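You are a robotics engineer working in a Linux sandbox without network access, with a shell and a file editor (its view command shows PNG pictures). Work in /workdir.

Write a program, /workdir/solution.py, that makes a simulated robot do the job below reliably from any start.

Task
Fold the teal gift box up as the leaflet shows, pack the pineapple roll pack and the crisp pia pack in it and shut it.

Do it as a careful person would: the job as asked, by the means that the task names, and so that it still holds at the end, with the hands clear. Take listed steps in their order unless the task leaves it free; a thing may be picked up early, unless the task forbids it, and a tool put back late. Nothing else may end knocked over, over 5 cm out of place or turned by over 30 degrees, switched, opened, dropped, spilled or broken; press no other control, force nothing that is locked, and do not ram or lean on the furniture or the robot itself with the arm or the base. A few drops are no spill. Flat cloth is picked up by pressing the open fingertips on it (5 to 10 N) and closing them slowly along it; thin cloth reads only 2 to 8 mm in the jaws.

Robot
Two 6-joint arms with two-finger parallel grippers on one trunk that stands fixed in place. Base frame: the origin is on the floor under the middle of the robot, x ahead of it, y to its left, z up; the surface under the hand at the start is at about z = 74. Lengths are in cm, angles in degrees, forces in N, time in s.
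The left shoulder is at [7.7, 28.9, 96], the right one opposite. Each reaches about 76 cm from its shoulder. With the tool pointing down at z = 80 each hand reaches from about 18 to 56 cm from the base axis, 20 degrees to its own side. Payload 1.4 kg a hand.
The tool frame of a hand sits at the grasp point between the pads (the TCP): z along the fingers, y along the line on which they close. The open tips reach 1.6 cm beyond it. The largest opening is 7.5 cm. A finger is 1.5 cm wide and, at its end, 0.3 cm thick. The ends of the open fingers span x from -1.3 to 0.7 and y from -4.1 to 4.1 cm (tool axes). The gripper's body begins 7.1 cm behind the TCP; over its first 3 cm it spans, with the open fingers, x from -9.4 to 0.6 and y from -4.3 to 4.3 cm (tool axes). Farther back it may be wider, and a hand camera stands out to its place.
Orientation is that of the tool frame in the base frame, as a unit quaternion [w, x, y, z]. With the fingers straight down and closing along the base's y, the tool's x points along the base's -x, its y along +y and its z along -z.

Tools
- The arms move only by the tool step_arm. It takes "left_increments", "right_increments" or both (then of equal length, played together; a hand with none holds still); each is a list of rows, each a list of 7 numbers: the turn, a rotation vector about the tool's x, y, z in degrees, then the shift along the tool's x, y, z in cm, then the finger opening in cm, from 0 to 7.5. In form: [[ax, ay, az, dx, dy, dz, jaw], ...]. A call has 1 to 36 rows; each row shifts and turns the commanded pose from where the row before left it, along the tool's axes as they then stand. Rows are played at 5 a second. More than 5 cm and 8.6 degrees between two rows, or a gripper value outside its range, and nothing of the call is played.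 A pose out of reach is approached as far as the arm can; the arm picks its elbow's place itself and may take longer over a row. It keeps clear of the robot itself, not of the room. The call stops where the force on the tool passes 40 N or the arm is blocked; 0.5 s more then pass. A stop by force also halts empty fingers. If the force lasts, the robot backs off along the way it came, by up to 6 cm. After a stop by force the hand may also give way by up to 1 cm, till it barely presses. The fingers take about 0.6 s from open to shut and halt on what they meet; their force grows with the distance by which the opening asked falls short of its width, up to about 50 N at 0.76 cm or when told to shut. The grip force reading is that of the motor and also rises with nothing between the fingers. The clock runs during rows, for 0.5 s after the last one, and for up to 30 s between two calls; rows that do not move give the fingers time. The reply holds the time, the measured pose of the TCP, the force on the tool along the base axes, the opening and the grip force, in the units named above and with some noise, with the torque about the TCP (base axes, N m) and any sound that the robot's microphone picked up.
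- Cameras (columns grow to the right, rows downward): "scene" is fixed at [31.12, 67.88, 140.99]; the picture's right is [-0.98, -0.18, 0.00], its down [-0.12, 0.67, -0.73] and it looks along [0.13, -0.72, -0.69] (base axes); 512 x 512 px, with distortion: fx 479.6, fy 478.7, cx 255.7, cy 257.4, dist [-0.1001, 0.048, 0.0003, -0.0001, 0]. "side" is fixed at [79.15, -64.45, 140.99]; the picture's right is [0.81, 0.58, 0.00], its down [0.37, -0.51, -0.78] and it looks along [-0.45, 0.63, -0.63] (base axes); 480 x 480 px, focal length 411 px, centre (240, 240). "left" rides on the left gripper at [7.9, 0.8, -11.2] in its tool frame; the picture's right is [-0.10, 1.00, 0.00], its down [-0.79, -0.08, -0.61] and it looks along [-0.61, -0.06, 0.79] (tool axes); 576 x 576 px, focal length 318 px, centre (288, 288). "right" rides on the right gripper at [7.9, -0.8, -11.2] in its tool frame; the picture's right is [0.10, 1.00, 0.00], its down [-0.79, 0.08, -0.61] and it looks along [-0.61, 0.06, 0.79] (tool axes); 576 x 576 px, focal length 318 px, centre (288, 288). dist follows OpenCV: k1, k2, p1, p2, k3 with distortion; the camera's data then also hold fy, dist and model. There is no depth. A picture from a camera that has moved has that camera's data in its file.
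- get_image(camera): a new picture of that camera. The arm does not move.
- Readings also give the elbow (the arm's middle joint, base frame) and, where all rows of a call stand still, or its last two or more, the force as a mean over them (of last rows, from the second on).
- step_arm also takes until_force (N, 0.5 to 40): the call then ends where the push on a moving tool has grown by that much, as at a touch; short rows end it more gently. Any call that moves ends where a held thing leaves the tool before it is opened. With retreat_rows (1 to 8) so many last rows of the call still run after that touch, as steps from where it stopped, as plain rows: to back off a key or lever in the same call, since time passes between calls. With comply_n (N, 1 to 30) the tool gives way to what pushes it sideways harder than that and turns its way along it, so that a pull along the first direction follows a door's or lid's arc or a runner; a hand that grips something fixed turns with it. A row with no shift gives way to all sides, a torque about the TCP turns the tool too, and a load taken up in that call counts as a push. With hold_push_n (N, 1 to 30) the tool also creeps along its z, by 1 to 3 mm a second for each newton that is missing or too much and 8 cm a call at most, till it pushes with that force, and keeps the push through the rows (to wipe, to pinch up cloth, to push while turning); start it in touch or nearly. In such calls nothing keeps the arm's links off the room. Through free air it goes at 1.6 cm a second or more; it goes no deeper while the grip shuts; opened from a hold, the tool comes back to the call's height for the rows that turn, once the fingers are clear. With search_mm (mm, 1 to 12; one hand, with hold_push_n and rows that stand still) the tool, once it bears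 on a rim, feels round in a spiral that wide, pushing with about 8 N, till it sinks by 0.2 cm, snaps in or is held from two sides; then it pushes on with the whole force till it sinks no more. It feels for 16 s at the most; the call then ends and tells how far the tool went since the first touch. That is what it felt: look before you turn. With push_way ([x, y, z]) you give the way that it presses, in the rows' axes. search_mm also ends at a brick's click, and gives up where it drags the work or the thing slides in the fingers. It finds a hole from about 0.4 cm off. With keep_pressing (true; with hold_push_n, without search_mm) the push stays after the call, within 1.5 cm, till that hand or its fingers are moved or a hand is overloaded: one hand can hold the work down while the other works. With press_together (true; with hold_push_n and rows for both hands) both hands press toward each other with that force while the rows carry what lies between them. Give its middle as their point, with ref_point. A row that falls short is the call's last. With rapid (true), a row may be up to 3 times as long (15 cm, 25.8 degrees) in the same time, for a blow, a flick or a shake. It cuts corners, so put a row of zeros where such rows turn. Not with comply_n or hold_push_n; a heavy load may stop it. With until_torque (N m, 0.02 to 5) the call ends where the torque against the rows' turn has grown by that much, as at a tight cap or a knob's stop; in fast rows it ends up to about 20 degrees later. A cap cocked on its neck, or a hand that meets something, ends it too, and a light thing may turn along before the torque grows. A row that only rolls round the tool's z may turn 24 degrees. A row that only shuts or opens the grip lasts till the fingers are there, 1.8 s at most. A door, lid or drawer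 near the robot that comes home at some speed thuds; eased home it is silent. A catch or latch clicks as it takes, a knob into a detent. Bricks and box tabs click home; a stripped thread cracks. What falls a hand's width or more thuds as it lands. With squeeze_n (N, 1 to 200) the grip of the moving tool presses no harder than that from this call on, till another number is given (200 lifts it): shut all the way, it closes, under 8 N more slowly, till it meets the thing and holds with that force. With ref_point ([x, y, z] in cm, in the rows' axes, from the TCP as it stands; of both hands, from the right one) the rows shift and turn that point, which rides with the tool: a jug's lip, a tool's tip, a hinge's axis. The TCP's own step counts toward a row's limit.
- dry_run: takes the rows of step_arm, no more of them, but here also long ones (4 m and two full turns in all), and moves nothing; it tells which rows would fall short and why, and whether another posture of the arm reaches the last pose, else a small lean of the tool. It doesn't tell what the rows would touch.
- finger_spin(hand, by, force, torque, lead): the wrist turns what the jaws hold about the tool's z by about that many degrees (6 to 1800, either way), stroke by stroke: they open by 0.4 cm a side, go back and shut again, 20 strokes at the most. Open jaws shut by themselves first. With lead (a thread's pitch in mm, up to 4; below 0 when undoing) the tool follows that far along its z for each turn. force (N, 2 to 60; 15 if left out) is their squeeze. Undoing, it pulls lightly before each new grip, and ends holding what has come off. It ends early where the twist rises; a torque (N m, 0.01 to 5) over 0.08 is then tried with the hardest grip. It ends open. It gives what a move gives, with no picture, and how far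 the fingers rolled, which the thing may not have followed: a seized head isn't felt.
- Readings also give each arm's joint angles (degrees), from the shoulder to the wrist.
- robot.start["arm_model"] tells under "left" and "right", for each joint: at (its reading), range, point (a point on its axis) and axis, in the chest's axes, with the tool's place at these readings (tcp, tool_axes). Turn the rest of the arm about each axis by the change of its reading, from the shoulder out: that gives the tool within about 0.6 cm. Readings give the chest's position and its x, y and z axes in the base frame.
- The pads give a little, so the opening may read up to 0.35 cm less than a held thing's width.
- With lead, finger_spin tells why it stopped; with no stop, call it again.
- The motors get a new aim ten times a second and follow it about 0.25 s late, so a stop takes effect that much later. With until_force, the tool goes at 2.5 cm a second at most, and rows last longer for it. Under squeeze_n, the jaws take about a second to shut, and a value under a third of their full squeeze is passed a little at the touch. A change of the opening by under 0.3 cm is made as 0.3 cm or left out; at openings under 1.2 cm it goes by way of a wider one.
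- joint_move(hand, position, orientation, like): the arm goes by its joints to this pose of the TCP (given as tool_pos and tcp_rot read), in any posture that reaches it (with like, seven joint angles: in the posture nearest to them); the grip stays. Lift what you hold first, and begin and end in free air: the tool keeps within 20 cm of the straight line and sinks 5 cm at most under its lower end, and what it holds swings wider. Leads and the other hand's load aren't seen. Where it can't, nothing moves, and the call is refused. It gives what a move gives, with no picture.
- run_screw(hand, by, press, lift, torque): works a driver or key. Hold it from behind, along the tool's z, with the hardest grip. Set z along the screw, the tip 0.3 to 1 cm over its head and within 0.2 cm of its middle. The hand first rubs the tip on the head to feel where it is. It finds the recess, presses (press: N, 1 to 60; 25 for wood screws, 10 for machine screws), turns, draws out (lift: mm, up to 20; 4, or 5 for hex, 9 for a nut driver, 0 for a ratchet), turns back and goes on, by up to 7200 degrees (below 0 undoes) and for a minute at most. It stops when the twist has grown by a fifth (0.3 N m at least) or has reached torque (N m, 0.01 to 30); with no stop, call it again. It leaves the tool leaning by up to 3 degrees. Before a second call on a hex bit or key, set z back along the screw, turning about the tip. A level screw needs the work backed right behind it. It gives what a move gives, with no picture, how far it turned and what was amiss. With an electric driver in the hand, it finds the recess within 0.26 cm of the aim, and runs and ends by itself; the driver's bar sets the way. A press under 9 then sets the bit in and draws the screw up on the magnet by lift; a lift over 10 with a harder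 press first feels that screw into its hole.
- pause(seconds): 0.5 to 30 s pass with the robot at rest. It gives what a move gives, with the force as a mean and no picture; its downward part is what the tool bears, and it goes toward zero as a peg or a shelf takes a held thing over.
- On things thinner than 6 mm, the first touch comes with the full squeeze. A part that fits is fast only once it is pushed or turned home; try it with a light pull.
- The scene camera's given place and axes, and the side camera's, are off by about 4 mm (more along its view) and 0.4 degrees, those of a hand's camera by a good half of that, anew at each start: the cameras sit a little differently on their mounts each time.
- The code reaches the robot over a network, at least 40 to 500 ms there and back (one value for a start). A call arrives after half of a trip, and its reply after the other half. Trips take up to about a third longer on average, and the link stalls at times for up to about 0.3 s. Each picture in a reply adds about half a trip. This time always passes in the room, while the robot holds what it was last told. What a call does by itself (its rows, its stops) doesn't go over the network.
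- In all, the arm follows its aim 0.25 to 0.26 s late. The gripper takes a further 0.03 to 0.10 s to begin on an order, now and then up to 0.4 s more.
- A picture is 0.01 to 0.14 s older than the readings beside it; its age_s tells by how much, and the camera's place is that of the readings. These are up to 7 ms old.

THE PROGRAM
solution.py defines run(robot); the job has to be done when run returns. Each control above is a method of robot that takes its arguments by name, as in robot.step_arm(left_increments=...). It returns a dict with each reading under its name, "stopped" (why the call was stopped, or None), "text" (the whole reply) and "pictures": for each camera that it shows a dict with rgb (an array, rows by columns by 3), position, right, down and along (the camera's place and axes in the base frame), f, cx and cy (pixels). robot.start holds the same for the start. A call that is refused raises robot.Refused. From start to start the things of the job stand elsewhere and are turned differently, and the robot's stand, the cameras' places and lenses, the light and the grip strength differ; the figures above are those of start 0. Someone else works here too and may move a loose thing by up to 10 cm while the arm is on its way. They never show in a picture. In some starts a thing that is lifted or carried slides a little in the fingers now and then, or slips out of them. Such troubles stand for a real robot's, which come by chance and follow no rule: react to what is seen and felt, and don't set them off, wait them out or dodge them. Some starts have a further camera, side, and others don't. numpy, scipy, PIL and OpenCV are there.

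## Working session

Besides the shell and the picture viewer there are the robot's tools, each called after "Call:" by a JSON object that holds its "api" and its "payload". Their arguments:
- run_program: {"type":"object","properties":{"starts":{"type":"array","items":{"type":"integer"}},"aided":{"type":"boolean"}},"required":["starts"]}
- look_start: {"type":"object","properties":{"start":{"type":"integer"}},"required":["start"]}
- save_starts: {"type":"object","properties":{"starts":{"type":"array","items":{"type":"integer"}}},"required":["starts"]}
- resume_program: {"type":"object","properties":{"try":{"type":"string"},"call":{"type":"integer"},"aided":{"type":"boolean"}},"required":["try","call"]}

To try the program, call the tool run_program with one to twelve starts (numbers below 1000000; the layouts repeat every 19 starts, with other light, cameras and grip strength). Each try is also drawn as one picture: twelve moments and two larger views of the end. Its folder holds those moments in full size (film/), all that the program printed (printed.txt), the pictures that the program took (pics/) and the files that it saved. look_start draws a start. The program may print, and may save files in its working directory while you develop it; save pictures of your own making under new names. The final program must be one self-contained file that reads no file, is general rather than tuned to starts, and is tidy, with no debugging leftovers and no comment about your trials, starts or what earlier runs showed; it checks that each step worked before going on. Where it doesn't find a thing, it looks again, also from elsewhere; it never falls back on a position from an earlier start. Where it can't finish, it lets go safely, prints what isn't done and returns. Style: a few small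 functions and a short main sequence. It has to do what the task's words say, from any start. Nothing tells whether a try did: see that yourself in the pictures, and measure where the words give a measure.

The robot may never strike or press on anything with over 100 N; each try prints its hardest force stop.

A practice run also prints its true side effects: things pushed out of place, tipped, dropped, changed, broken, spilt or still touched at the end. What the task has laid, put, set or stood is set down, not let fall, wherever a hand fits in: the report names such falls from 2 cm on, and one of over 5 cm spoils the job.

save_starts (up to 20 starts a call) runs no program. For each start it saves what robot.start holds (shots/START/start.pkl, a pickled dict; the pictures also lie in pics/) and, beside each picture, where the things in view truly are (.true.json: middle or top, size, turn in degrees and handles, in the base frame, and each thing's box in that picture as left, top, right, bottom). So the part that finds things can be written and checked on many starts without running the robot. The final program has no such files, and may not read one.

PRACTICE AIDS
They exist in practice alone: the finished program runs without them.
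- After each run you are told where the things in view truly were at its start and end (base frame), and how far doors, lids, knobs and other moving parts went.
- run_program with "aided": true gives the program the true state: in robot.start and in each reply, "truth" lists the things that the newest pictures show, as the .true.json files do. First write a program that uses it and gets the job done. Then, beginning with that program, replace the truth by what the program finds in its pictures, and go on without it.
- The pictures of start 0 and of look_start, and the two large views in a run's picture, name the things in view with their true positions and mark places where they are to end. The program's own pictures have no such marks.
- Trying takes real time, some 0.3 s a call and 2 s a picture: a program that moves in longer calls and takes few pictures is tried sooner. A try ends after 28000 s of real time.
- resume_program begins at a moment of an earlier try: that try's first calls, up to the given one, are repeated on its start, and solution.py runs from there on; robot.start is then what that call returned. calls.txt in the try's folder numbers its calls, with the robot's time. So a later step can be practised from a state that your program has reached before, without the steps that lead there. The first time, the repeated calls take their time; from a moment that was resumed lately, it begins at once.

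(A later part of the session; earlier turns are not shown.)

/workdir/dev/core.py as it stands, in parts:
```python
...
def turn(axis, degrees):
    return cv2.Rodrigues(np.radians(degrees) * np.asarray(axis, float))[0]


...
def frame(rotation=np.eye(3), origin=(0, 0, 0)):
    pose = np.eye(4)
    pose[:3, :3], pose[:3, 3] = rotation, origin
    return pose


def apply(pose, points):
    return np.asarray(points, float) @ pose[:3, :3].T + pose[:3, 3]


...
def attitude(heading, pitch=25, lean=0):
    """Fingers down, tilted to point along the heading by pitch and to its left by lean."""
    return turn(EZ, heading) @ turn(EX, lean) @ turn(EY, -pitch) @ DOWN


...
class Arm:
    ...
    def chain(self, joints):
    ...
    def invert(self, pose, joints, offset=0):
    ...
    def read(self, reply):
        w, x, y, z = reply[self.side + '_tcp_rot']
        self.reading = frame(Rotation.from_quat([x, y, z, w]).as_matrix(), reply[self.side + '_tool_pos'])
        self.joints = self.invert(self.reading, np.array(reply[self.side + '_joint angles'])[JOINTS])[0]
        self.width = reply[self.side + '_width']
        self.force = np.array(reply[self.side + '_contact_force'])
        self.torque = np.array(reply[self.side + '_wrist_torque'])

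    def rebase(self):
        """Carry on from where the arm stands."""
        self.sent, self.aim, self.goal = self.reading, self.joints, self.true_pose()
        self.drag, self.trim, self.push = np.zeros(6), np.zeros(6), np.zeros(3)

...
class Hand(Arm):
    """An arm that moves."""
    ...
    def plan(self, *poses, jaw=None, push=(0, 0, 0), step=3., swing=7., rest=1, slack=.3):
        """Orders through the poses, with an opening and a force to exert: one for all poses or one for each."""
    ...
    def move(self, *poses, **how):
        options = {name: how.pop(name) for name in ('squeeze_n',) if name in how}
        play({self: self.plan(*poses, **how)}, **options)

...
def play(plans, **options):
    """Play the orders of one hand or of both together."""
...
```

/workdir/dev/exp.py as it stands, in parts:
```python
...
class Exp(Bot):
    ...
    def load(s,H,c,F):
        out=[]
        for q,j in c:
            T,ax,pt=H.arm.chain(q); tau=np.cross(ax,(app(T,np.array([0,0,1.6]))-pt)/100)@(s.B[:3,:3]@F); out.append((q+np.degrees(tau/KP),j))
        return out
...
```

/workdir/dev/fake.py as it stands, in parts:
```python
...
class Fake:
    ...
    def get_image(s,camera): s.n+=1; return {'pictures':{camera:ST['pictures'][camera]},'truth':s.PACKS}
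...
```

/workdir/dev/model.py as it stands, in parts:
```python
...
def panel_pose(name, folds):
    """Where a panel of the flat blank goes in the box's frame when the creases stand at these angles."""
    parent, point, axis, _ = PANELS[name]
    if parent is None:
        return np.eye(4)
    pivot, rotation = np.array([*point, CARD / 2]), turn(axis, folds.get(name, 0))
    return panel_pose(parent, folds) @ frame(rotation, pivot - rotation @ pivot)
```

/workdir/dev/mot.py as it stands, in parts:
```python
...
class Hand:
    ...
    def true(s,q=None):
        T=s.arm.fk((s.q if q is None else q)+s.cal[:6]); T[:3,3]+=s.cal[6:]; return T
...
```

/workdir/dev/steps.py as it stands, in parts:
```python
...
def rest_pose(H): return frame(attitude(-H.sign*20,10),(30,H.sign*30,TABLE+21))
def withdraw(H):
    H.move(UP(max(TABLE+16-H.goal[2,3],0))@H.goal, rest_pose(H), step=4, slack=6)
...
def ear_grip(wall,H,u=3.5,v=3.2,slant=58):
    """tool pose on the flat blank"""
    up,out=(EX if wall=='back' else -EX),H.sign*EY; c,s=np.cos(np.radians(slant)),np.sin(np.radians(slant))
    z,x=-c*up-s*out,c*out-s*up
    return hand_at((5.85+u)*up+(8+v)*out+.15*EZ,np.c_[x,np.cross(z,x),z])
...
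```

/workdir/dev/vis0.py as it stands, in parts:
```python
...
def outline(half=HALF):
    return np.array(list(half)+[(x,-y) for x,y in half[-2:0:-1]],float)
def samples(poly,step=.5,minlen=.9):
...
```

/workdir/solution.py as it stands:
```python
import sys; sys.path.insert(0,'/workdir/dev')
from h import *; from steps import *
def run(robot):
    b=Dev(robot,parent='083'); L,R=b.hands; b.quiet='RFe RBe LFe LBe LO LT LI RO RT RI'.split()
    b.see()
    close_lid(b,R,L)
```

```bash
cd /workdir && cat dev/py dev/geo.py dev/fake.py && python3 - <<'E'
import json,glob,pickle
for s in range(19):
    T={}
    for f in sorted(glob.glob(f'shots/{s}/pics/*.true.json')):
        for t in json.load(open(f))['things']: T[t['name']]=t
    st=pickle.load(open(f'shots/{s}/start.pkl','rb'))
    o=[]
    for n,t in T.items():
        if n.startswith('teal gift box') and n!='teal gift box': continue
        o.append(f"{n[:6]} {t.get('centre',t.get('top'))[:2]} {t.get('yaw')}")
    print(s,'S' if 'side' in st['pictures'] else '-',' | '.join(o))
E
```

```text
#!/bin/bash
PYTHONPATH=$PYTHONPATH:/workdir/dev OMP_NUM_THREADS=1 python3 "$@"
"""offline checks: hand cloud, clearances, drawings, fake robot"""
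import sys,pickle; sys.path.insert(0,'/workdir/dev')
from model import *
np.set_printoptions(precision=1,suppress=True,linewidth=200)
def boxpts(lo,hi,d=.6):
    g=np.stack(np.meshgrid(*[np.linspace(a,b,max(2,int((b-a)/d)+1)) for a,b in zip(lo,hi)]),-1).reshape(-1,3); return g[((g==lo)|(g==hi)).any(1)]
def cloud(jaw,sign=1):
    C={}; F=[]
    for z in np.arange(1.6,-7.2,-.3):
        lo=np.interp(z,[-5.3,-3.3,-2,-.3,1.6],[-9.4,-6,-4,-2,-.3]); t=np.interp(z,[-7,1.6],[1.9,.3])
        for x in np.linspace(lo,.55,int((.55-lo)/.4)+2):
            for y in (0,t): F+=[(x,jaw/2+y,z),(x,-jaw/2-y,z)]
    F=np.array(F); C['tip']=F[F[:,2]>0]; C['finger']=F[F[:,2]<=0]
    C['body']=boxpts((-10,-4.3,-10.2),(.6,4.3,-7.1))
    C['motor']=np.array([(-4.7+3.3*np.cos(a),3.3*np.sin(a),z) for a in np.arange(0,6.28,.25) for z in np.arange(-24,-10,.7)])
    c=np.array([7.9,.8*sign,-11.2]); C['cam']=np.r_[c+np.array([.8,0,-1])+boxpts((-1.3,)*3,(1.3,)*3),np.linspace((-1.5,0,-15),c+(.8,0,-1),20)]
    return C
def dist_panel(name,folds,P):
    Q=apply(np.linalg.inv(panel_pose(name,folds)),P); poly=np.array(PANELS[name][3],np.float32)
    a=poly[None]; b=np.roll(poly,-1,0)[None]; q=Q[:,None,:2]; t=np.clip(((q-a)*(b-a)).sum(2)/((b-a)**2).sum(2),0,1); d=np.linalg.norm(a+t[...,None]*(b-a)-q,axis=2).min(1)
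    cr=((a[...,1]>q[...,1])!=(b[...,1]>q[...,1]))&(q[...,0]<(b-a)[...,0]*(q-a)[...,1]/((b-a)[...,1]+1e-9)+a[...,0]); d[cr.sum(1)%2==1]=0
    return np.hypot(d,Q[:,2]-.15)-.15
def clear(T,jaw,sign,folds,lim=1.):
    """T: hand in box frame"""
    out=[]
    for part,P in cloud(jaw,sign).items():
        P=apply(T,P)
        if P[:,2].min()<lim and part not in('tip','finger'): out.append(f'{part}/table {P[:,2].min():.1f}')
        for n in PANELS:
            if part in('tip','finger') and np.allclose(panel_pose(n,folds),np.eye(4)): continue
            d=dist_panel(n,folds,P).min()
            if d<lim: out.append(f'{part}/{n} {d:.1f}')
    return ', '.join(out)
def between(Ta,ja,Tb,jb):
    from scipy.spatial import cKDTree
    return cKDTree(apply(Ta,np.vstack(list(cloud(ja,1).values())))).query(apply(Tb,np.vstack(list(cloud(jb,-1).values()))))[0].min()
ST=pickle.load(open('/workdir/shots/0/start.pkl','rb'))
ARM={s:Arm(ST,k,ST['arm_model'][k]) for s,k in((1,'left'),(-1,'right'))}
def reach(T,sign,push=(0,0,0)):
    """T in world"""
    A=ARM[sign]; q,m=A.invert(T,A.joints); q,m=A.invert(T,q); A.aim=q; A.push=np.array(push,float); O=A.order(); q2,m2=A.invert(O,q)
    cam=apply(O,(7.9,.8*sign,-11.2)); j5=A.chain(q2)[2][3]; marg=np.minimum(q2-A.low,A.high-q2)
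    s=f'J{marg.argmin()+1} {marg.min():.0f}'+(f' MISS {max(m,m2):.1f}' if max(m,m2)>.2 else '')+(f' CAM {cam[0]:.1f}' if cam[0]<19.3 and cam[2]<88.5 else '')+(f' WRIST {j5[0]:.1f}' if j5[0]<19.5 and j5[1]*sign<33 else '')
    return s+(' gap %.1f'%gap(O,T)[0] if np.any(push) else '')
def draw(scenes,S=300,k=7.5):
    rows=[]
    for folds,hands in scenes:
        ims=[]
        for u,v,o in((EX,EZ,(0,10)),(-EY,EZ,(0,10)),(EX,EY,(0,0))):
            im=np.full((S,S,3),255,np.uint8); px=lambda P:np.c_[S/2+k*(P@u-o[0]),S/2-k*(P@v-o[1])].astype(np.int32)
            for T,jaw,sign in hands:
                for x,y in px(apply(T,np.vstack(list(cloud(jaw,sign).values())))): cv2.circle(im,(int(x),int(y)),1,(255,170,120) if sign>0 else (130,130,255),-1)
            for n,(_,_,_,poly) in PANELS.items(): cv2.polylines(im,[px(apply(panel_pose(n,folds),np.c_[poly,[.15]*len(poly)]))],True,(0,110,0),1,cv2.LINE_AA)
            ims.append(im)
        rows.append(np.vstack(ims))
    cv2.imwrite('/tmp/a.png',np.hstack(rows))
def tube(a,b,r,d=.9):
    a,b=np.array(a,float),np.array(b,float); n=np.linalg.norm(b-a); z=(b-a)/n; x=np.cross(z,EX if abs(z[0])<.9 else EY); x/=np.linalg.norm(x); y=np.cross(z,x)
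    A=np.arange(0,6.28,d/r); ring=np.outer(np.cos(A),x)+np.outer(np.sin(A),y)
    return np.vstack([a+t*z+r*ring for t in np.linspace(0,n,int(n/d)+2)]+[e+k*r*ring for e in (a,b) for k in (.3,.65)])
def links(A,q):
    T,ax,pv=A.chain(q); c=pv[5]+ax[5]*((pv[4]-pv[5])@ax[5]); o=pv[4]-c; o/=np.linalg.norm(o)
    return {'housing':tube(c+3*o,c+9.7*o,3.6),'wrist':tube(pv[3]-4*ax[3],pv[3]+4*ax[3],3.7),'forearm':tube(pv[3],pv[2]+5*EZ,3.7,1.5)}
def clear_all(box,T,jaw,sign,folds,lim=1.,skip=('tip',)):
    """T in world"""
    A=ARM[sign]; q=A.invert(T,A.invert(T,A.joints)[0])[0]; inv=np.linalg.inv(box); out=[]
    C={k:apply(inv@T,P) for k,P in cloud(jaw,sign).items()}; C.update({k:apply(inv,P) for k,P in links(A,q).items()})
    for part,P in C.items():
        if part in skip: continue
        if P[:,2].min()<lim and part not in('tip','finger'): out.append(f'{part}/table {P[:,2].min():.1f}')
        for n in PANELS:
            if part in('tip','finger') and np.allclose(panel_pose(n,folds),np.eye(4)): continue
            d=dist_panel(n,folds,P).min()
            if d<lim: out.append(f'{part}/{n} {d:.1f}')
    return ', '.join(out+[reach(T,sign)])
TRAY={'back':89,'lid':1,'front':88,'left wing':14,'right wing':3,**{f'{s} {p}':a for s in('left','right') for p,a in(('front ear',90),('back ear',90),('outer',90),('top',82),('inner',97))}}
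"""dev/py dev/fake.py RUN CALL : runs solution.py on a kinematic stand-in, reports reach / trunk / hand-hand trouble"""
import sys,os,glob,pickle,runpy,io,contextlib; sys.path.insert(0,'/workdir/dev')
from geo import *
import collections
class Fake:
    Refused=RuntimeError
    def __init__(s,run=None,call=None):
        s.A={k:Arm(ST,k,ST['arm_model'][k]) for k in('left','right')}; s.T={k:a.sent for k,a in s.A.items()}; s.jaw=dict(left=7.5,right=7.5); s.clock=0; s.n=0; s.truth=None
        s.true=dict(s.T); s.hands=None; s.warn=collections.OrderedDict()
        if run:
            st=pickle.load(open(glob.glob(f'/workdir/runs/{run}*/state.pkl')[0],'rb')); s.clock=next(k for k in st if st[k]['n']==call); v=st[s.clock]; s.n=call
            for k,a in s.A.items(): s.T[k]=v[k]['sent']; a.joints=v[k]['aim']; s.jaw[k]=v[k]['jaw']
        s.start=s.reply(); s.start['arm_model']=ST['arm_model']
    def reply(s):
        r={'clock':s.clock,'stopped':None,'text':'','chest position':ST['chest position'],'truth':None}
        for k,a in s.A.items():
            H=s.hands and s.hands[k]; q=H.aim if H else a.joints; T=a.chain(q)[0]; x,y,z,w=Rotation.from_matrix(T[:3,:3]).as_quat(); s.true[k]=T
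            r.update({k+'_tool_pos':T[:3,3],k+'_tcp_rot':[w,x,y,z],k+'_joint angles':np.insert(q,2,0),k+'_width':s.jaw[k],k+'_contact_force':[0,0,0],k+'_wrist_torque':[0,0,0],k+'_gripper_force':0})
        return r
    def step_arm(s,**kw):
        import gc,core
        s.hands=s.hands or {o.side:o for o in gc.get_objects() if isinstance(o,core.Hand)}; s.n+=1; w={}
        for k,a in s.A.items():
            sg=1 if k=='left' else -1; rows=kw.get(k+'_increments',[])
            for i,row in enumerate(rows):
                s.T[k]=s.T[k]@frame(turn(row[:3],1),row[3:6]); s.jaw[k]=row[6]; a.joints,m=a.invert(s.T[k],a.joints); cam=apply(s.T[k],(7.9,.8*sg,-11.2)); j5=a.chain(a.joints)[2][3]
                if m>.2: w[k+' MISS '+str(a.joints.round())[:0]]=round(m,1); print(a.joints,file=sys.stderr) if i==len(rows)-1 else 0
                if cam[0]<19.3 and cam[2]<88.5: w[k+' CAM']=round(cam[0],1)
                if j5[0]<19.5 and j5[1]*sg<33: w[k+' WRIST']=round(j5[0],1)
                if i%3==0 or i==len(rows)-1:
                    o='left' if k=='right' else 'right'; P={k:s.T[k],o:s.true[o]}
                    if gap(*P.values())[0]<25:
                        d=between(P['left'],s.jaw['left'],P['right'],s.jaw['right'])
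                        if d<3: w['hands']=min(round(d,1),w.get('hands',9))
            s.clock+=len(rows)*.1
        r=s.reply(); s.clock+=.5
        for k in s.A:
            d,an=gap(s.T[k],s.true[k])
            if k+'_increments' in kw and (d>8.5 or an>17): w[k+' gap']=round(d,1)
        if w: print('  call',s.n,{k:float(v) for k,v in w.items()},file=sys.stderr)
        return r
    def pause(s,seconds): s.n+=1; s.clock+=seconds; return s.reply()
    PACKS=[{'name':'pineapple roll pack','centre':[44.4,27,74.9],'yaw':-43,'tilt':0},{'name':'crisp pia pack','centre':[38.5,-33,74.9],'yaw':35,'tilt':0}]
    def get_image(s,camera): s.n+=1; return {'pictures':{camera:ST['pictures'][camera]},'truth':s.PACKS}
if __name__=='__main__':
    os.makedirs('/tmp/fake',exist_ok=True); os.chdir('/tmp/fake'); f=Fake(*([sys.argv[1],int(sys.argv[2])] if len(sys.argv)>2 else []))
    with contextlib.redirect_stdout(io.StringIO()): runpy.run_path('/workdir/solution.py')['run'](f)
    print('ok',f.n)
0 S teal g [40.6, -2.6] -77.0 | pineap [43.1, 26.3] -55.0 | crisp  [38.5, -33.0] 35.0
1 S teal g [39.1, 0.4] -118.0 | pineap [50.3, 37.1] -175.0 | crisp  [29.6, -30.7] 137.0
2 S teal g [33.9, 9.9] -100.0 | pineap [54.3, 34.4] 66.0 | crisp  [30.1, -18.4] -28.0
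3 S teal g [37.6, -14.7] -78.0 | pineap [49.4, 26.7] -61.0 | crisp  [59.5, -35.0] -114.0
4 S teal g [29.0, -3.9] -126.0 | pineap [30.8, 30.5] -60.0 | crisp  [27.9, -35.3] -145.0
5 S teal g [31.3, 11.2] -72.0 | pineap [36.8, 38.0] 74.0 | crisp  [31.4, -27.5] -92.0
6 S teal g [41.7, -7.7] -83.0 | pineap [47.8, 19.1] 153.0 | crisp  [57.2, -32.4] -55.0
7 S teal g [48.2, 6.4] -158.0 | pineap [41.9, 35.2] -12.0 | crisp  [41.4, -30.2] 67.0
8 S teal g [27.5, -6.9] -68.0 | pineap [29.7, 28.3] -104.0 | crisp  [49.8, -31.3] -146.0
9 S teal g [33.3, 14.0] -105.0 | pineap [38.6, 42.9] -148.0 | crisp  [37.7, -31.3] 93.0
10 S teal g [32.6, 8.4] -96.0 | pineap [23.6, 42.4] 67.0 | crisp  [40.2, -23.1] -176.0
11 S teal g [33.3, 8.8] -84.0 | pineap [29.5, 43.4] 21.0 | crisp  [33.8, -28.7] -17.0
12 S teal g [32.6, -0.6] -144.0 | pineap [53.4, 28.9] -47.0 | crisp  [29.5, -30.9] -66.0
13 S teal g [39.0, 6.1] -84.0 | pineap [51.3, 38.8] 54.0 | crisp  [45.7, -29.1] -45.0
14 S teal g [43.9, 5.6] -108.0 | pineap [61.5, 30.3] -22.0 | crisp  [43.2, -22.9] 22.0
15 S teal g [29.5, -0.8] -122.0 | pineap [26.5, 34.2] 0.0 | crisp  [37.0, -29.8] -163.0
16 S teal g [29.3, 4.9] -99.0 | pineap [49.7, 23.1] 147.0 | crisp  [43.3, -23.2] 15.0
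17 S teal g [28.4, 9.1] -111.0 | pineap [35.7, 41.0] -96.0 | crisp  [52.5, -18.5] -82.0
18 S teal g [28.0, 8.9] -68.0 | pineap [30.9, 32.3] 137.0 | crisp  [21.3, -30.7] 106.0
```

```bash
cd /workdir && cat dev/t4.py && ls runs/006_start0 runs/085_start0 && python3 -c "
import pickle
s=pickle.load(open('shots/0/start.pkl','rb'))
print(s['arm_model']['left']); print(s.keys())"
```

```text
import sys,json,pickle; sys.path.insert(0,'/workdir/dev')
from vis0 import *; from base0 import *; from kin0 import *
from scipy.optimize import least_squares
np.set_printoptions(precision=2,suppress=True,linewidth=200)
st,out=pickle.load(open(sys.argv[1],'rb'))
for h in ('left','right'):
    A=Arm(st,h); D=[o for o in out if o[0]==h]
    Xm=np.mean([o[4] for o in D],0); U,_,V=np.linalg.svd(Xm[:3,:3]); Xm[:3,:3]=U@V
    rec=[]
    for _,Tc,r,Tt,X,n in D:
        M=pose(r,h)@X@np.linalg.inv(Xm); Tt=Tt@X@np.linalg.inv(Xm); q,_=A.ik(M,joints(r,h)); qc,_=A.ik(Tc,q)
        F,ax,pt=A.chain(q); W=np.r_[r[h+'_contact_force'],r[h+'_wrist_torque']]
        tau=np.cross(ax,(F[:3,3]-pt)/100)@W[:3]+ax@W[3:]
        g=np.zeros(6); ms=[(2,(pt[1]+pt[2])/2,1.5),(3,(pt[2]+pt[3])/2,1.),(4,pt[3],.45),(5,pt[4],.4),(6,(pt[5]*.7+F[:3,3]*.3),.8)]
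        for k,c,m in ms:
            for j in range(k): g[j]+=np.cross((c-pt[j])/100,[0,0,-9.8*m])@ax[j]
        rec.append((q,Tt,tau,g,qc-q))
    if h=='right':
        t=np.array([r[2] for r in rec]); d=np.radians([r[4] for r in rec]); print('kp',-(t*d).sum(0)/(d*d).sum(0),'res deg',np.degrees((d-t*((t*d).sum(0)/(t*t).sum(0))).std(0)))
    def model(x,q,tau,g):
        Tb=expm(np.r_[np.radians(x[6:9]),x[9:12]]); c=mk(np.eye(3),A.pt[0])
        return c@Tb@np.linalg.inv(c)@A.fk(q+x[:6]+x[18:24]*g+x[24:30]*np.tanh(tau/np.array([.4,.8,.8,.1,.1,.1])))@expm(np.r_[np.radians(x[12:15]),x[15:18]])
    for name,idx in [('dq',range(6)),('dq+g',[*range(6),19,20,21,22]),('dq+tool t',[*range(6),15,16,17]),('dq+base t',[*range(6),9,10,11]),('dq+base',range(12)),('dq+tool',[*range(6),*range(12,18)]),('all',range(18)),('all+g',[*range(18),19,20,21,22]),('all+g+b',range(30))]:
        idx=list(idx)
        def res(y):
            x=np.zeros(30); x[idx]=y; o=[]
            for q,Tt,tau,g,_ in rec:
                T=model(x,q,tau,g); o+=[*(T[:3,3]-Tt[:3,3]),*(.25*Rot.from_matrix(T[:3,:3]@Tt[:3,:3].T).as_rotvec(degrees=True))]
            return np.r_[o,y*.03]
        s=least_squares(res,np.zeros(len(idx))); e=s.fun[:-len(idx)].reshape(-1,6)
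        print(h,name,e.std(0)*[1,1,1,4,4,4],s.x)
runs/006_start0:
calls.txt
film
film.png
log.pkl
log.txt
pics
printed.txt
solution.py
state.pkl

runs/085_start0:
calls.txt
film
film.png
log.txt
pics
printed.txt
snap01_side.pkl
snap02_side.pkl
snap03_side.pkl
solution.py
state.pkl
{'at': [32.31, 17.87, 0.0, 90.86, 72.62, 89.5, 31.62], 'range': [[-148.0, 173.0], [-88.0, 118.0], [0.0, 0.0], [2.0, 175.0], [-88.0, 88.0], [2.0, 178.0], [-118.0, 118.0]], 'point': [[6.0, 30.0, -4.09], [7.69, 28.93, 0.0], [7.69, 28.93, 0.0], [14.54, 24.6, 25.13], [35.77, 11.16, 22.94], [38.96, 9.15, 15.45], [35.54, 11.28, 12.01]], 'axis': [[0.0, 0.0, -1.0], [0.5346, 0.8451, 0.0], [0.0, 0.0, 0.0], [0.5346, 0.8451, 0.0], [0.5346, 0.8451, 0.0], [0.8449, -0.5344, -0.0235], [0.0246, -0.0052, 0.9997]], 'slides': [False, False, False, False, False, False, False], 'tcp': [30.82, 11.4, -0.97], 'tool_axes': [[-0.9996, 0.012, 0.0246], [0.0121, 0.9999, 0.0049], [-0.0246, 0.0052, -0.9997]]}
dict_keys(['stopped', 'text', 'clock', 'left_tool_pos', 'left_tcp_rot', 'left_contact_force', 'left_wrist_torque', 'left_width', 'left_gripper_force', 'left_joint angles', 'left_elbow', 'right_tool_pos', 'right_tcp_rot', 'right_contact_force', 'right_wrist_torque', 'right_width', 'right_gripper_force', 'right_joint angles', 'right_elbow', 'chest position', 'chest axes', 'pictures', 'arm_model'])
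```

```bash
cd /workdir && cat > solution.py <<'E'
import sys; sys.path.insert(0,'/workdir/dev')
from steps import *
import pickle, vis0, time
def candidates(H,box,n=34):
    rng=np.random.default_rng(3+H.sign); s=H.sign; P,N,_=vis0.samples(vis0.outline()); P=apply(box,np.c_[P,[.3]*len(P)]); out=[]
    kinds=[lambda:attitude(rng.uniform(-40,40),rng.uniform(0,36),rng.uniform(-50,50)),lambda:attitude(-s*rng.uniform(45,95),rng.uniform(25,58),s*rng.uniform(-20,30)),
      lambda:panel_pose('back',{'back':rng.uniform(45,140)})[:3,:3]@ear_grip('back',H)[:3,:3],lambda:panel_pose('front',{'front':rng.uniform(45,140)})[:3,:3]@ear_grip('front',H)[:3,:3],lambda:attitude(-s*rng.uniform(0,60),rng.uniform(-10,30),0)]
    while len(out)<n:
        k=len(out)%5
        for _ in range(3000):
            T=frame(kinds[k](),(rng.uniform(26,50),s*rng.uniform(-5,28),TABLE+rng.uniform(7,20))); c=apply(T,(7.9,.8*s,-11.2))
            if c[2]<TABLE+9 or c[0]<21: continue
            Q=(P-c)@T[:3,:3]@np.array([[-.1*s,1,0],[-.79,-.08*s,-.61],[-.61,-.06*s,.79]]).T; u=Q[:,:2]/Q[:,2:]
            vis=(Q[:,2]>0)&(abs(u)<.85).all(1)&((u[:,1]<.05)|(abs(u[:,0])>.5))
            if vis.sum()<90: continue
            q,m=H.invert(T,H.joints)
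            if m>.05 or np.minimum(q-H.low,H.high-q).min()<4 or H.chain(q)[2][3][0]<22: continue
            out.append((T,q)); break
        else: out.append(out[-1])
    way=[]; q=H.joints
    while out:
        i=min(range(len(out)),key=lambda i:np.abs(out[i][1]-q).max()); T,q=out.pop(i); way.append(T)
    return way
def run(robot):
    t=next(t for t in robot.start['truth'] if t['name']=='teal gift box'); box=frame(turn(EZ,t['yaw']+90),[*t['centre'][:2],74])
    hands=[Hand(robot,h) for h in('left','right')]; data=[]; t0=time.time()
    play({H:H.plan(rest_pose(H),slack=6) for H in hands})
    for H in hands:
        for T in candidates(H,box):
            try: H.move(T,slack=5,rest=3,jaw=0,step=4.5,swing=8)
            except (Trouble,robot.Refused) as e: print(str(e)[:100]); H.rebase(); continue
            r=robot.get_image(camera=H.side); H.read(r); data.append((H.side,r['pictures'][H.side],H.reading,H.joints,H.drag,H.force,H.torque))
        withdraw(H)
    pickle.dump((robot.start,box,data),open('data.pkl','wb')); print(len(data),t0%1000,time.time()%1000)
E
timeout 500 dev/py - <<'E'
import runpy,pickle,time
g=runpy.run_path('/workdir/solution.py'); from geo import *
t=time.time()
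for s in (1,-1):
    A=ARM[s]; A.sign=s; W=g['candidates'](A,frame(turn(EZ,13),(40.6,-2.6,74))); print(len(W),len({id(w) for w in W}),time.time()-t)
E
```

```text
34 34 0.1267554759979248
34 34 0.21586346626281738
```

Call:
{"api": "run_program", "payload": {"starts": [0,13,2], "aided": true}}

```text
start 0: the program crashed; ended at 4 s after 3 calls; force stops 0; side effects: none; picture: runs/086_start0/film.png
truly, at the start (base frame, cm): teal gift box middle [40.6, -2.6, 74.1], turned -77.0 degrees; pineapple roll pack middle [43.1, 26.3, 74.9], turned -55.0 degrees; teal gift box inside top [41.0, -2.5, 74.3], turned -77.0 degrees; crisp pia pack middle [38.5, -33.0, 74.9], turned 35.0 degrees; teal gift box right front ear middle [34.4, -14.9, 74.1], turned to -0.0 degrees (shut 90.0, open 0.0); teal gift box left front ear middle [29.7, 5.8, 74.1], turned to -0.0 degrees (shut 90.0, open 0.0); teal gift box left wall top middle [37.3, 11.8, 74.1], turned to 0.0 degrees (shut 90.0, open 0.0); teal gift box right outer wall middle [43.1, -13.7, 74.1], turned to -0.0 degrees (shut 90.0, open 0.0); teal gift box left outer wall middle [38.1, 8.5, 74.1], turned to -0.0 degrees (shut 90.0, open 0.0); teal gift box left inner wall middle [36.6, 15.0, 74.1], turned to 0.0 degrees (shut 90.0, open 0.0); teal gift box right wall top middle [43.9, -17.0, 74.1], turned to 0.0 degrees (shut 90.0, open 0.0); teal gift box right inner wall middle [44.6, -20.3, 74.1], turned to 0.0 degrees (shut 90.0, open 0.0); teal gift box front wall middle [31.9, -4.6, 74.1], turned to 0.0 degrees (shut 90.0, open 0.0); teal gift box right back ear middle [51.6, -11.0, 74.1], turned to 0.0 degrees (shut 90.0, open 0.0); teal gift box left back ear middle [46.9, 9.7, 74.1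], turned to 0.0 degrees (shut 90.0, open 0.0); teal gift box back wall middle [49.4, -0.6, 74.1], turned to -0.0 degrees (shut 90.0, open 0.0)
truly, at the end (base frame, cm): teal gift box middle [40.6, -2.6, 74.1], turned -77.0 degrees; pineapple roll pack middle [43.1, 26.3, 74.9], turned -55.0 degrees; teal gift box inside top [41.0, -2.5, 74.3], turned -77.0 degrees; crisp pia pack middle [38.5, -33.0, 74.9], turned 35.0 degrees; teal gift box left inner wall middle [36.6, 15.0, 74.1], turned to 0.0 degrees (shut 90.0, open 0.0); teal gift box left wall top middle [37.3, 11.8, 74.1], turned to 0.0 degrees (shut 90.0, open 0.0); teal gift box left back ear middle [46.9, 9.7, 74.1], turned to 0.0 degrees (shut 90.0, open 0.0); teal gift box left outer wall middle [38.1, 8.5, 74.1], turned to -0.0 degrees (shut 90.0, open 0.0); teal gift box right front ear middle [34.4, -14.9, 74.1], turned to -0.0 degrees (shut 90.0, open 0.0); teal gift box left lid wing middle [55.9, 10.6, 74.1], turned to 0.0 degrees (shut 90.0, open 0.0); teal gift box right inner wall middle [44.6, -20.3, 74.1], turned to 0.0 degrees (shut 90.0, open 0.0); teal gift box left front ear middle [29.7, 5.8, 74.1], turned to -0.0 degrees (shut 90.0, open 0.0); teal gift box right wall top middle [43.9, -17.0, 74.1], turned to 0.0 degrees (shut 90.0, open 0.0); teal gift box right outer wall middle [43.1, -13.7, 74.1], turned to -0.0 degrees (shut 90.0, open 0.0); teal gift box back wall middle [49.4, -0.6, 74.1], turned to -0.0 degrees (shut 90.0, open 0.0); teal gift box front wall middle [31.9, -4.6, 74.1], turned to 0.0 degrees (shut 90.0, open 0.0)
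truly, parts that move: teal gift box right front ear turns from 90 (shut) to 0 (open) degrees: -0 at the start, -0 to -0 on the way, -0 at the end; teal gift box left front ear turns from 90 (shut) to 0 (open) degrees: -0 at the start, -0 to -0 on the way, -0 at the end; teal gift box left wall top turns from 90 (shut) to 0 (open) degrees: 0 at the start, 0 to 0 on the way, 0 at the end; teal gift box right outer wall turns from 90 (shut) to 0 (open) degrees: -0 at the start, -0 to -0 on the way, -0 at the end; teal gift box left outer wall turns from 90 (shut) to 0 (open) degrees: -0 at the start, -0 to -0 on the way, -0 at the end; teal gift box left inner wall turns from 90 (shut) to 0 (open) degrees: 0 at the start, 0 to 0 on the way, 0 at the end; teal gift box right wall top turns from 90 (shut) to 0 (open) degrees: 0 at the start, 0 to 0 on the way, 0 at the end; teal gift box right inner wall turns from 90 (shut) to 0 (open) degrees: 0 at the start, 0 to 0 on the way, 0 at the end
Traceback (most recent call last):
  File "solution.py", line 32, in run
    r=robot.get_image(camera=H.side); H.read(r); data.append((H.side,r['pictures'][H.side],H.reading,H.joints,H.drag,H.force,H.torque))
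                                      ~~~~~~^^^
  File "/workdir/dev/core.py", line 110, in read
    w, x, y, z = reply[self.side + '_tcp_rot']
                 ~~~~~^^^^^^^^^^^^^^^^^^^^^^^^
KeyError: 'left_tcp_rot'

start 13: the program crashed; ended at 4 s after 3 calls; force stops 0; side effects: none; picture: runs/086_start13/film.png
truly, at the start (base frame, cm): teal gift box middle [39.0, 6.1, 74.1], turned -84.0 degrees; pineapple roll pack middle [51.3, 38.8, 74.9], turned 54.0 degrees; teal gift box inside top [39.4, 6.1, 74.3], turned -84.0 degrees; crisp pia pack middle [45.7, -29.1, 74.9], turned -45.0 degrees; teal gift box left outer wall middle [37.8, 17.4, 74.1], turned to -0.0 degrees (shut 90.0, open 0.0); teal gift box left wall top middle [37.5, 20.8, 74.1], turned to 0.0 degrees (shut 90.0, open 0.0); teal gift box right front ear middle [31.3, -5.4, 74.1], turned to -0.0 degrees (shut 90.0, open 0.0); teal gift box left inner wall middle [37.1, 24.1, 74.1], turned to 0.0 degrees (shut 90.0, open 0.0); teal gift box left front ear middle [29.1, 15.8, 74.1], turned to -0.0 degrees (shut 90.0, open 0.0); teal gift box right wall top middle [40.5, -8.6, 74.1], turned to 0.0 degrees (shut 90.0, open 0.0); teal gift box right inner wall middle [40.9, -11.9, 74.1], turned to 0.0 degrees (shut 90.0, open 0.0); teal gift box right outer wall middle [40.2, -5.2, 74.1], turned to -0.0 degrees (shut 90.0, open 0.0); teal gift box left back ear middle [46.7, 17.6, 74.1], turned to 0.0 degrees (shut 90.0, open 0.0); teal gift box front wall middle [30.1, 5.2, 74.1], turned to 0.0 degrees (shut 90.0, open 0.0); teal gift box back wall middle [47.9, 7.0, 74.1], turned to -0.0 degrees (shut 90.0, open 0.0); teal gift box right back ear middle [48.9, -3.6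, 74.1], turned to 0.0 degrees (shut 90.0, open 0.0)
truly, at the end (base frame, cm): teal gift box middle [39.0, 6.1, 74.1], turned -84.0 degrees; pineapple roll pack middle [51.3, 38.8, 74.9], turned 54.0 degrees; teal gift box inside top [39.4, 6.1, 74.3], turned -84.0 degrees; crisp pia pack middle [45.7, -29.1, 74.9], turned -45.0 degrees; teal gift box left inner wall middle [37.1, 24.1, 74.1], turned to 0.0 degrees (shut 90.0, open 0.0); teal gift box left wall top middle [37.5, 20.8, 74.1], turned to 0.0 degrees (shut 90.0, open 0.0); teal gift box left outer wall middle [37.8, 17.4, 74.1], turned to -0.0 degrees (shut 90.0, open 0.0); teal gift box left front ear middle [29.1, 15.8, 74.1], turned to -0.0 degrees (shut 90.0, open 0.0); teal gift box left back ear middle [46.7, 17.6, 74.1], turned to 0.0 degrees (shut 90.0, open 0.0); teal gift box front wall middle [30.1, 5.2, 74.1], turned to 0.0 degrees (shut 90.0, open 0.0); teal gift box back wall middle [47.9, 7.0, 74.1], turned to -0.0 degrees (shut 90.0, open 0.0); teal gift box left lid wing middle [55.8, 17.3, 74.1], turned to 0.0 degrees (shut 90.0, open 0.0); teal gift box right inner wall middle [40.9, -11.9, 74.1], turned to 0.0 degrees (shut 90.0, open 0.0); teal gift box lid middle [56.6, 7.9, 74.1], turned to -0.0 degrees (shut 90.0, open 0.0); teal gift box right wall top middle [40.5, -8.6, 74.1], turned to 0.0 degrees (shut 90.0, open 0.0); teal gift box right front ear middle [31.3, -5.4, 74.1], turned to -0.0 degrees (shut 90.0, open 0.0)
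truly, parts that move: teal gift box left outer wall turns from 90 (shut) to 0 (open) degrees: -0 at the start, -0 to -0 on the way, -0 at the end; teal gift box left wall top turns from 90 (shut) to 0 (open) degrees: 0 at the start, 0 to 0 on the way, 0 at the end; teal gift box right front ear turns from 90 (shut) to 0 (open) degrees: -0 at the start, -0 to -0 on the way, -0 at the end; teal gift box left inner wall turns from 90 (shut) to 0 (open) degrees: 0 at the start, 0 to 0 on the way, 0 at the end; teal gift box left front ear turns from 90 (shut) to 0 (open) degrees: -0 at the start, -0 to -0 on the way, -0 at the end; teal gift box right wall top turns from 90 (shut) to 0 (open) degrees: 0 at the start, 0 to 0 on the way, 0 at the end; teal gift box right inner wall turns from 90 (shut) to 0 (open) degrees: 0 at the start, 0 to 0 on the way, 0 at the end; teal gift box right outer wall turns from 90 (shut) to 0 (open) degrees: -0 at the start, -0 to -0 on the way, -0 at the end
Traceback (most recent call last):
  File "solution.py", line 32, in run
    r=robot.get_image(camera=H.side); H.read(r); data.append((H.side,r['pictures'][H.side],H.reading,H.joints,H.drag,H.force,H.torque))
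                                      ~~~~~~^^^
  File "/workdir/dev/core.py", line 110, in read
    w, x, y, z = reply[self.side + '_tcp_rot']
                 ~~~~~^^^^^^^^^^^^^^^^^^^^^^^^
KeyError: 'left_tcp_rot'

start 2: the program crashed; ended at 5 s after 3 calls; force stops 0; side effects: none; picture: runs/086_start2/film.png
truly, at the start (base frame, cm): teal gift box middle [33.9, 9.9, 74.1], turned -100.0 degrees; pineapple roll pack middle [54.3, 34.4, 74.9], turned 66.0 degrees; teal gift box inside top [34.3, 9.9, 74.3], turned -100.0 degrees; crisp pia pack middle [30.1, -18.4, 74.9], turned -28.0 degrees; teal gift box right wall top middle [31.3, -4.6, 74.1], turned to 0.0 degrees (shut 90.0, open 0.0); teal gift box right inner wall middle [30.7, -7.9, 74.1], turned to 0.0 degrees (shut 90.0, open 0.0); teal gift box right outer wall middle [31.9, -1.3, 74.1], turned to -0.0 degrees (shut 90.0, open 0.0); teal gift box right front ear middle [23.3, 1.0, 74.1], turned to -0.0 degrees (shut 90.0, open 0.0); teal gift box right back ear middle [40.7, -2.1, 74.1], turned to 0.0 degrees (shut 90.0, open 0.0); teal gift box front wall middle [25.1, 11.5, 74.1], turned to 0.0 degrees (shut 90.0, open 0.0); teal gift box back wall middle [42.7, 8.3, 74.1], turned to -0.0 degrees (shut 90.0, open 0.0); teal gift box right lid wing middle [49.8, -2.5, 74.1], turned to 0.0 degrees (shut 90.0, open 0.0); teal gift box left front ear middle [27.1, 21.9, 74.1], turned to -0.0 degrees (shut 90.0, open 0.0); teal gift box lid middle [51.4, 6.8, 74.1], turned to -0.0 degrees (shut 90.0, open 0.0); teal gift box left outer wall middle [35.9, 21.1, 74.1], turned to -0.0 degrees (shut 90.0, open 0.0); teal gift box left inner wall middle [37.1, 27.8, 74.1],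 turned to 0.0 degrees (shut 90.0, open 0.0)
truly, at the end (base frame, cm): teal gift box middle [33.9, 9.9, 74.1], turned -100.0 degrees; pineapple roll pack middle [54.3, 34.4, 74.9], turned 66.0 degrees; teal gift box inside top [34.3, 9.9, 74.3], turned -100.0 degrees; crisp pia pack middle [30.1, -18.4, 74.9], turned -28.0 degrees; teal gift box left wall top middle [36.5, 24.5, 74.1], turned to 0.0 degrees (shut 90.0, open 0.0); teal gift box left inner wall middle [37.1, 27.8, 74.1], turned to 0.0 degrees (shut 90.0, open 0.0); teal gift box left outer wall middle [35.9, 21.1, 74.1], turned to -0.0 degrees (shut 90.0, open 0.0); teal gift box left front ear middle [27.1, 21.9, 74.1], turned to -0.0 degrees (shut 90.0, open 0.0); teal gift box left back ear middle [44.4, 18.8, 74.1], turned to 0.0 degrees (shut 90.0, open 0.0); teal gift box front wall middle [25.1, 11.5, 74.1], turned to 0.0 degrees (shut 90.0, open 0.0); teal gift box back wall middle [42.7, 8.3, 74.1], turned to -0.0 degrees (shut 90.0, open 0.0); teal gift box left lid wing middle [53.1, 16.1, 74.1], turned to 0.0 degrees (shut 90.0, open 0.0); teal gift box lid middle [51.4, 6.8, 74.1], turned to -0.0 degrees (shut 90.0, open 0.0); teal gift box right inner wall middle [30.7, -7.9, 74.1], turned to 0.0 degrees (shut 90.0, open 0.0); teal gift box right outer wall middle [31.9, -1.3, 74.1], turned to -0.0 degrees (shut 90.0, open 0.0); teal gift box right front ear middle [23.3, 1.0, 74.1], turned to -0.0 degrees (shut 90.0, open 0.0)
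truly, parts that move: teal gift box right wall top turns from 90 (shut) to 0 (open) degrees: 0 at the start, 0 to 0 on the way, 0 at the end; teal gift box right inner wall turns from 90 (shut) to 0 (open) degrees: 0 at the start, 0 to 0 on the way, 0 at the end; teal gift box right outer wall turns from 90 (shut) to 0 (open) degrees: -0 at the start, -0 to -0 on the way, -0 at the end; teal gift box right front ear turns from 90 (shut) to 0 (open) degrees: -0 at the start, -0 to -0 on the way, -0 at the end; teal gift box right back ear turns from 90 (shut) to 0 (open) degrees: 0 at the start, 0 to 0 on the way, 0 at the end; teal gift box front wall turns from 90 (shut) to 0 (open) degrees: 0 at the start, 0 to 0 on the way, 0 at the end; teal gift box back wall turns from 90 (shut) to 0 (open) degrees: -0 at the start, -0 to -0 on the way, -0 at the end; teal gift box right lid wing turns from 90 (shut) to 0 (open) degrees: 0 at the start, 0 to 0 on the way, 0 at the end
Traceback (most recent call last):
  File "solution.py", line 32, in run
    r=robot.get_image(camera=H.side); H.read(r); data.append((H.side,r['pictures'][H.side],H.reading,H.joints,H.drag,H.force,H.torque))
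                                      ~~~~~~^^^
  File "/workdir/dev/core.py", line 110, in read
    w, x, y, z = reply[self.side + '_tcp_rot']
                 ~~~~~^^^^^^^^^^^^^^^^^^^^^^^^
KeyError: 'left_tcp_rot'
```

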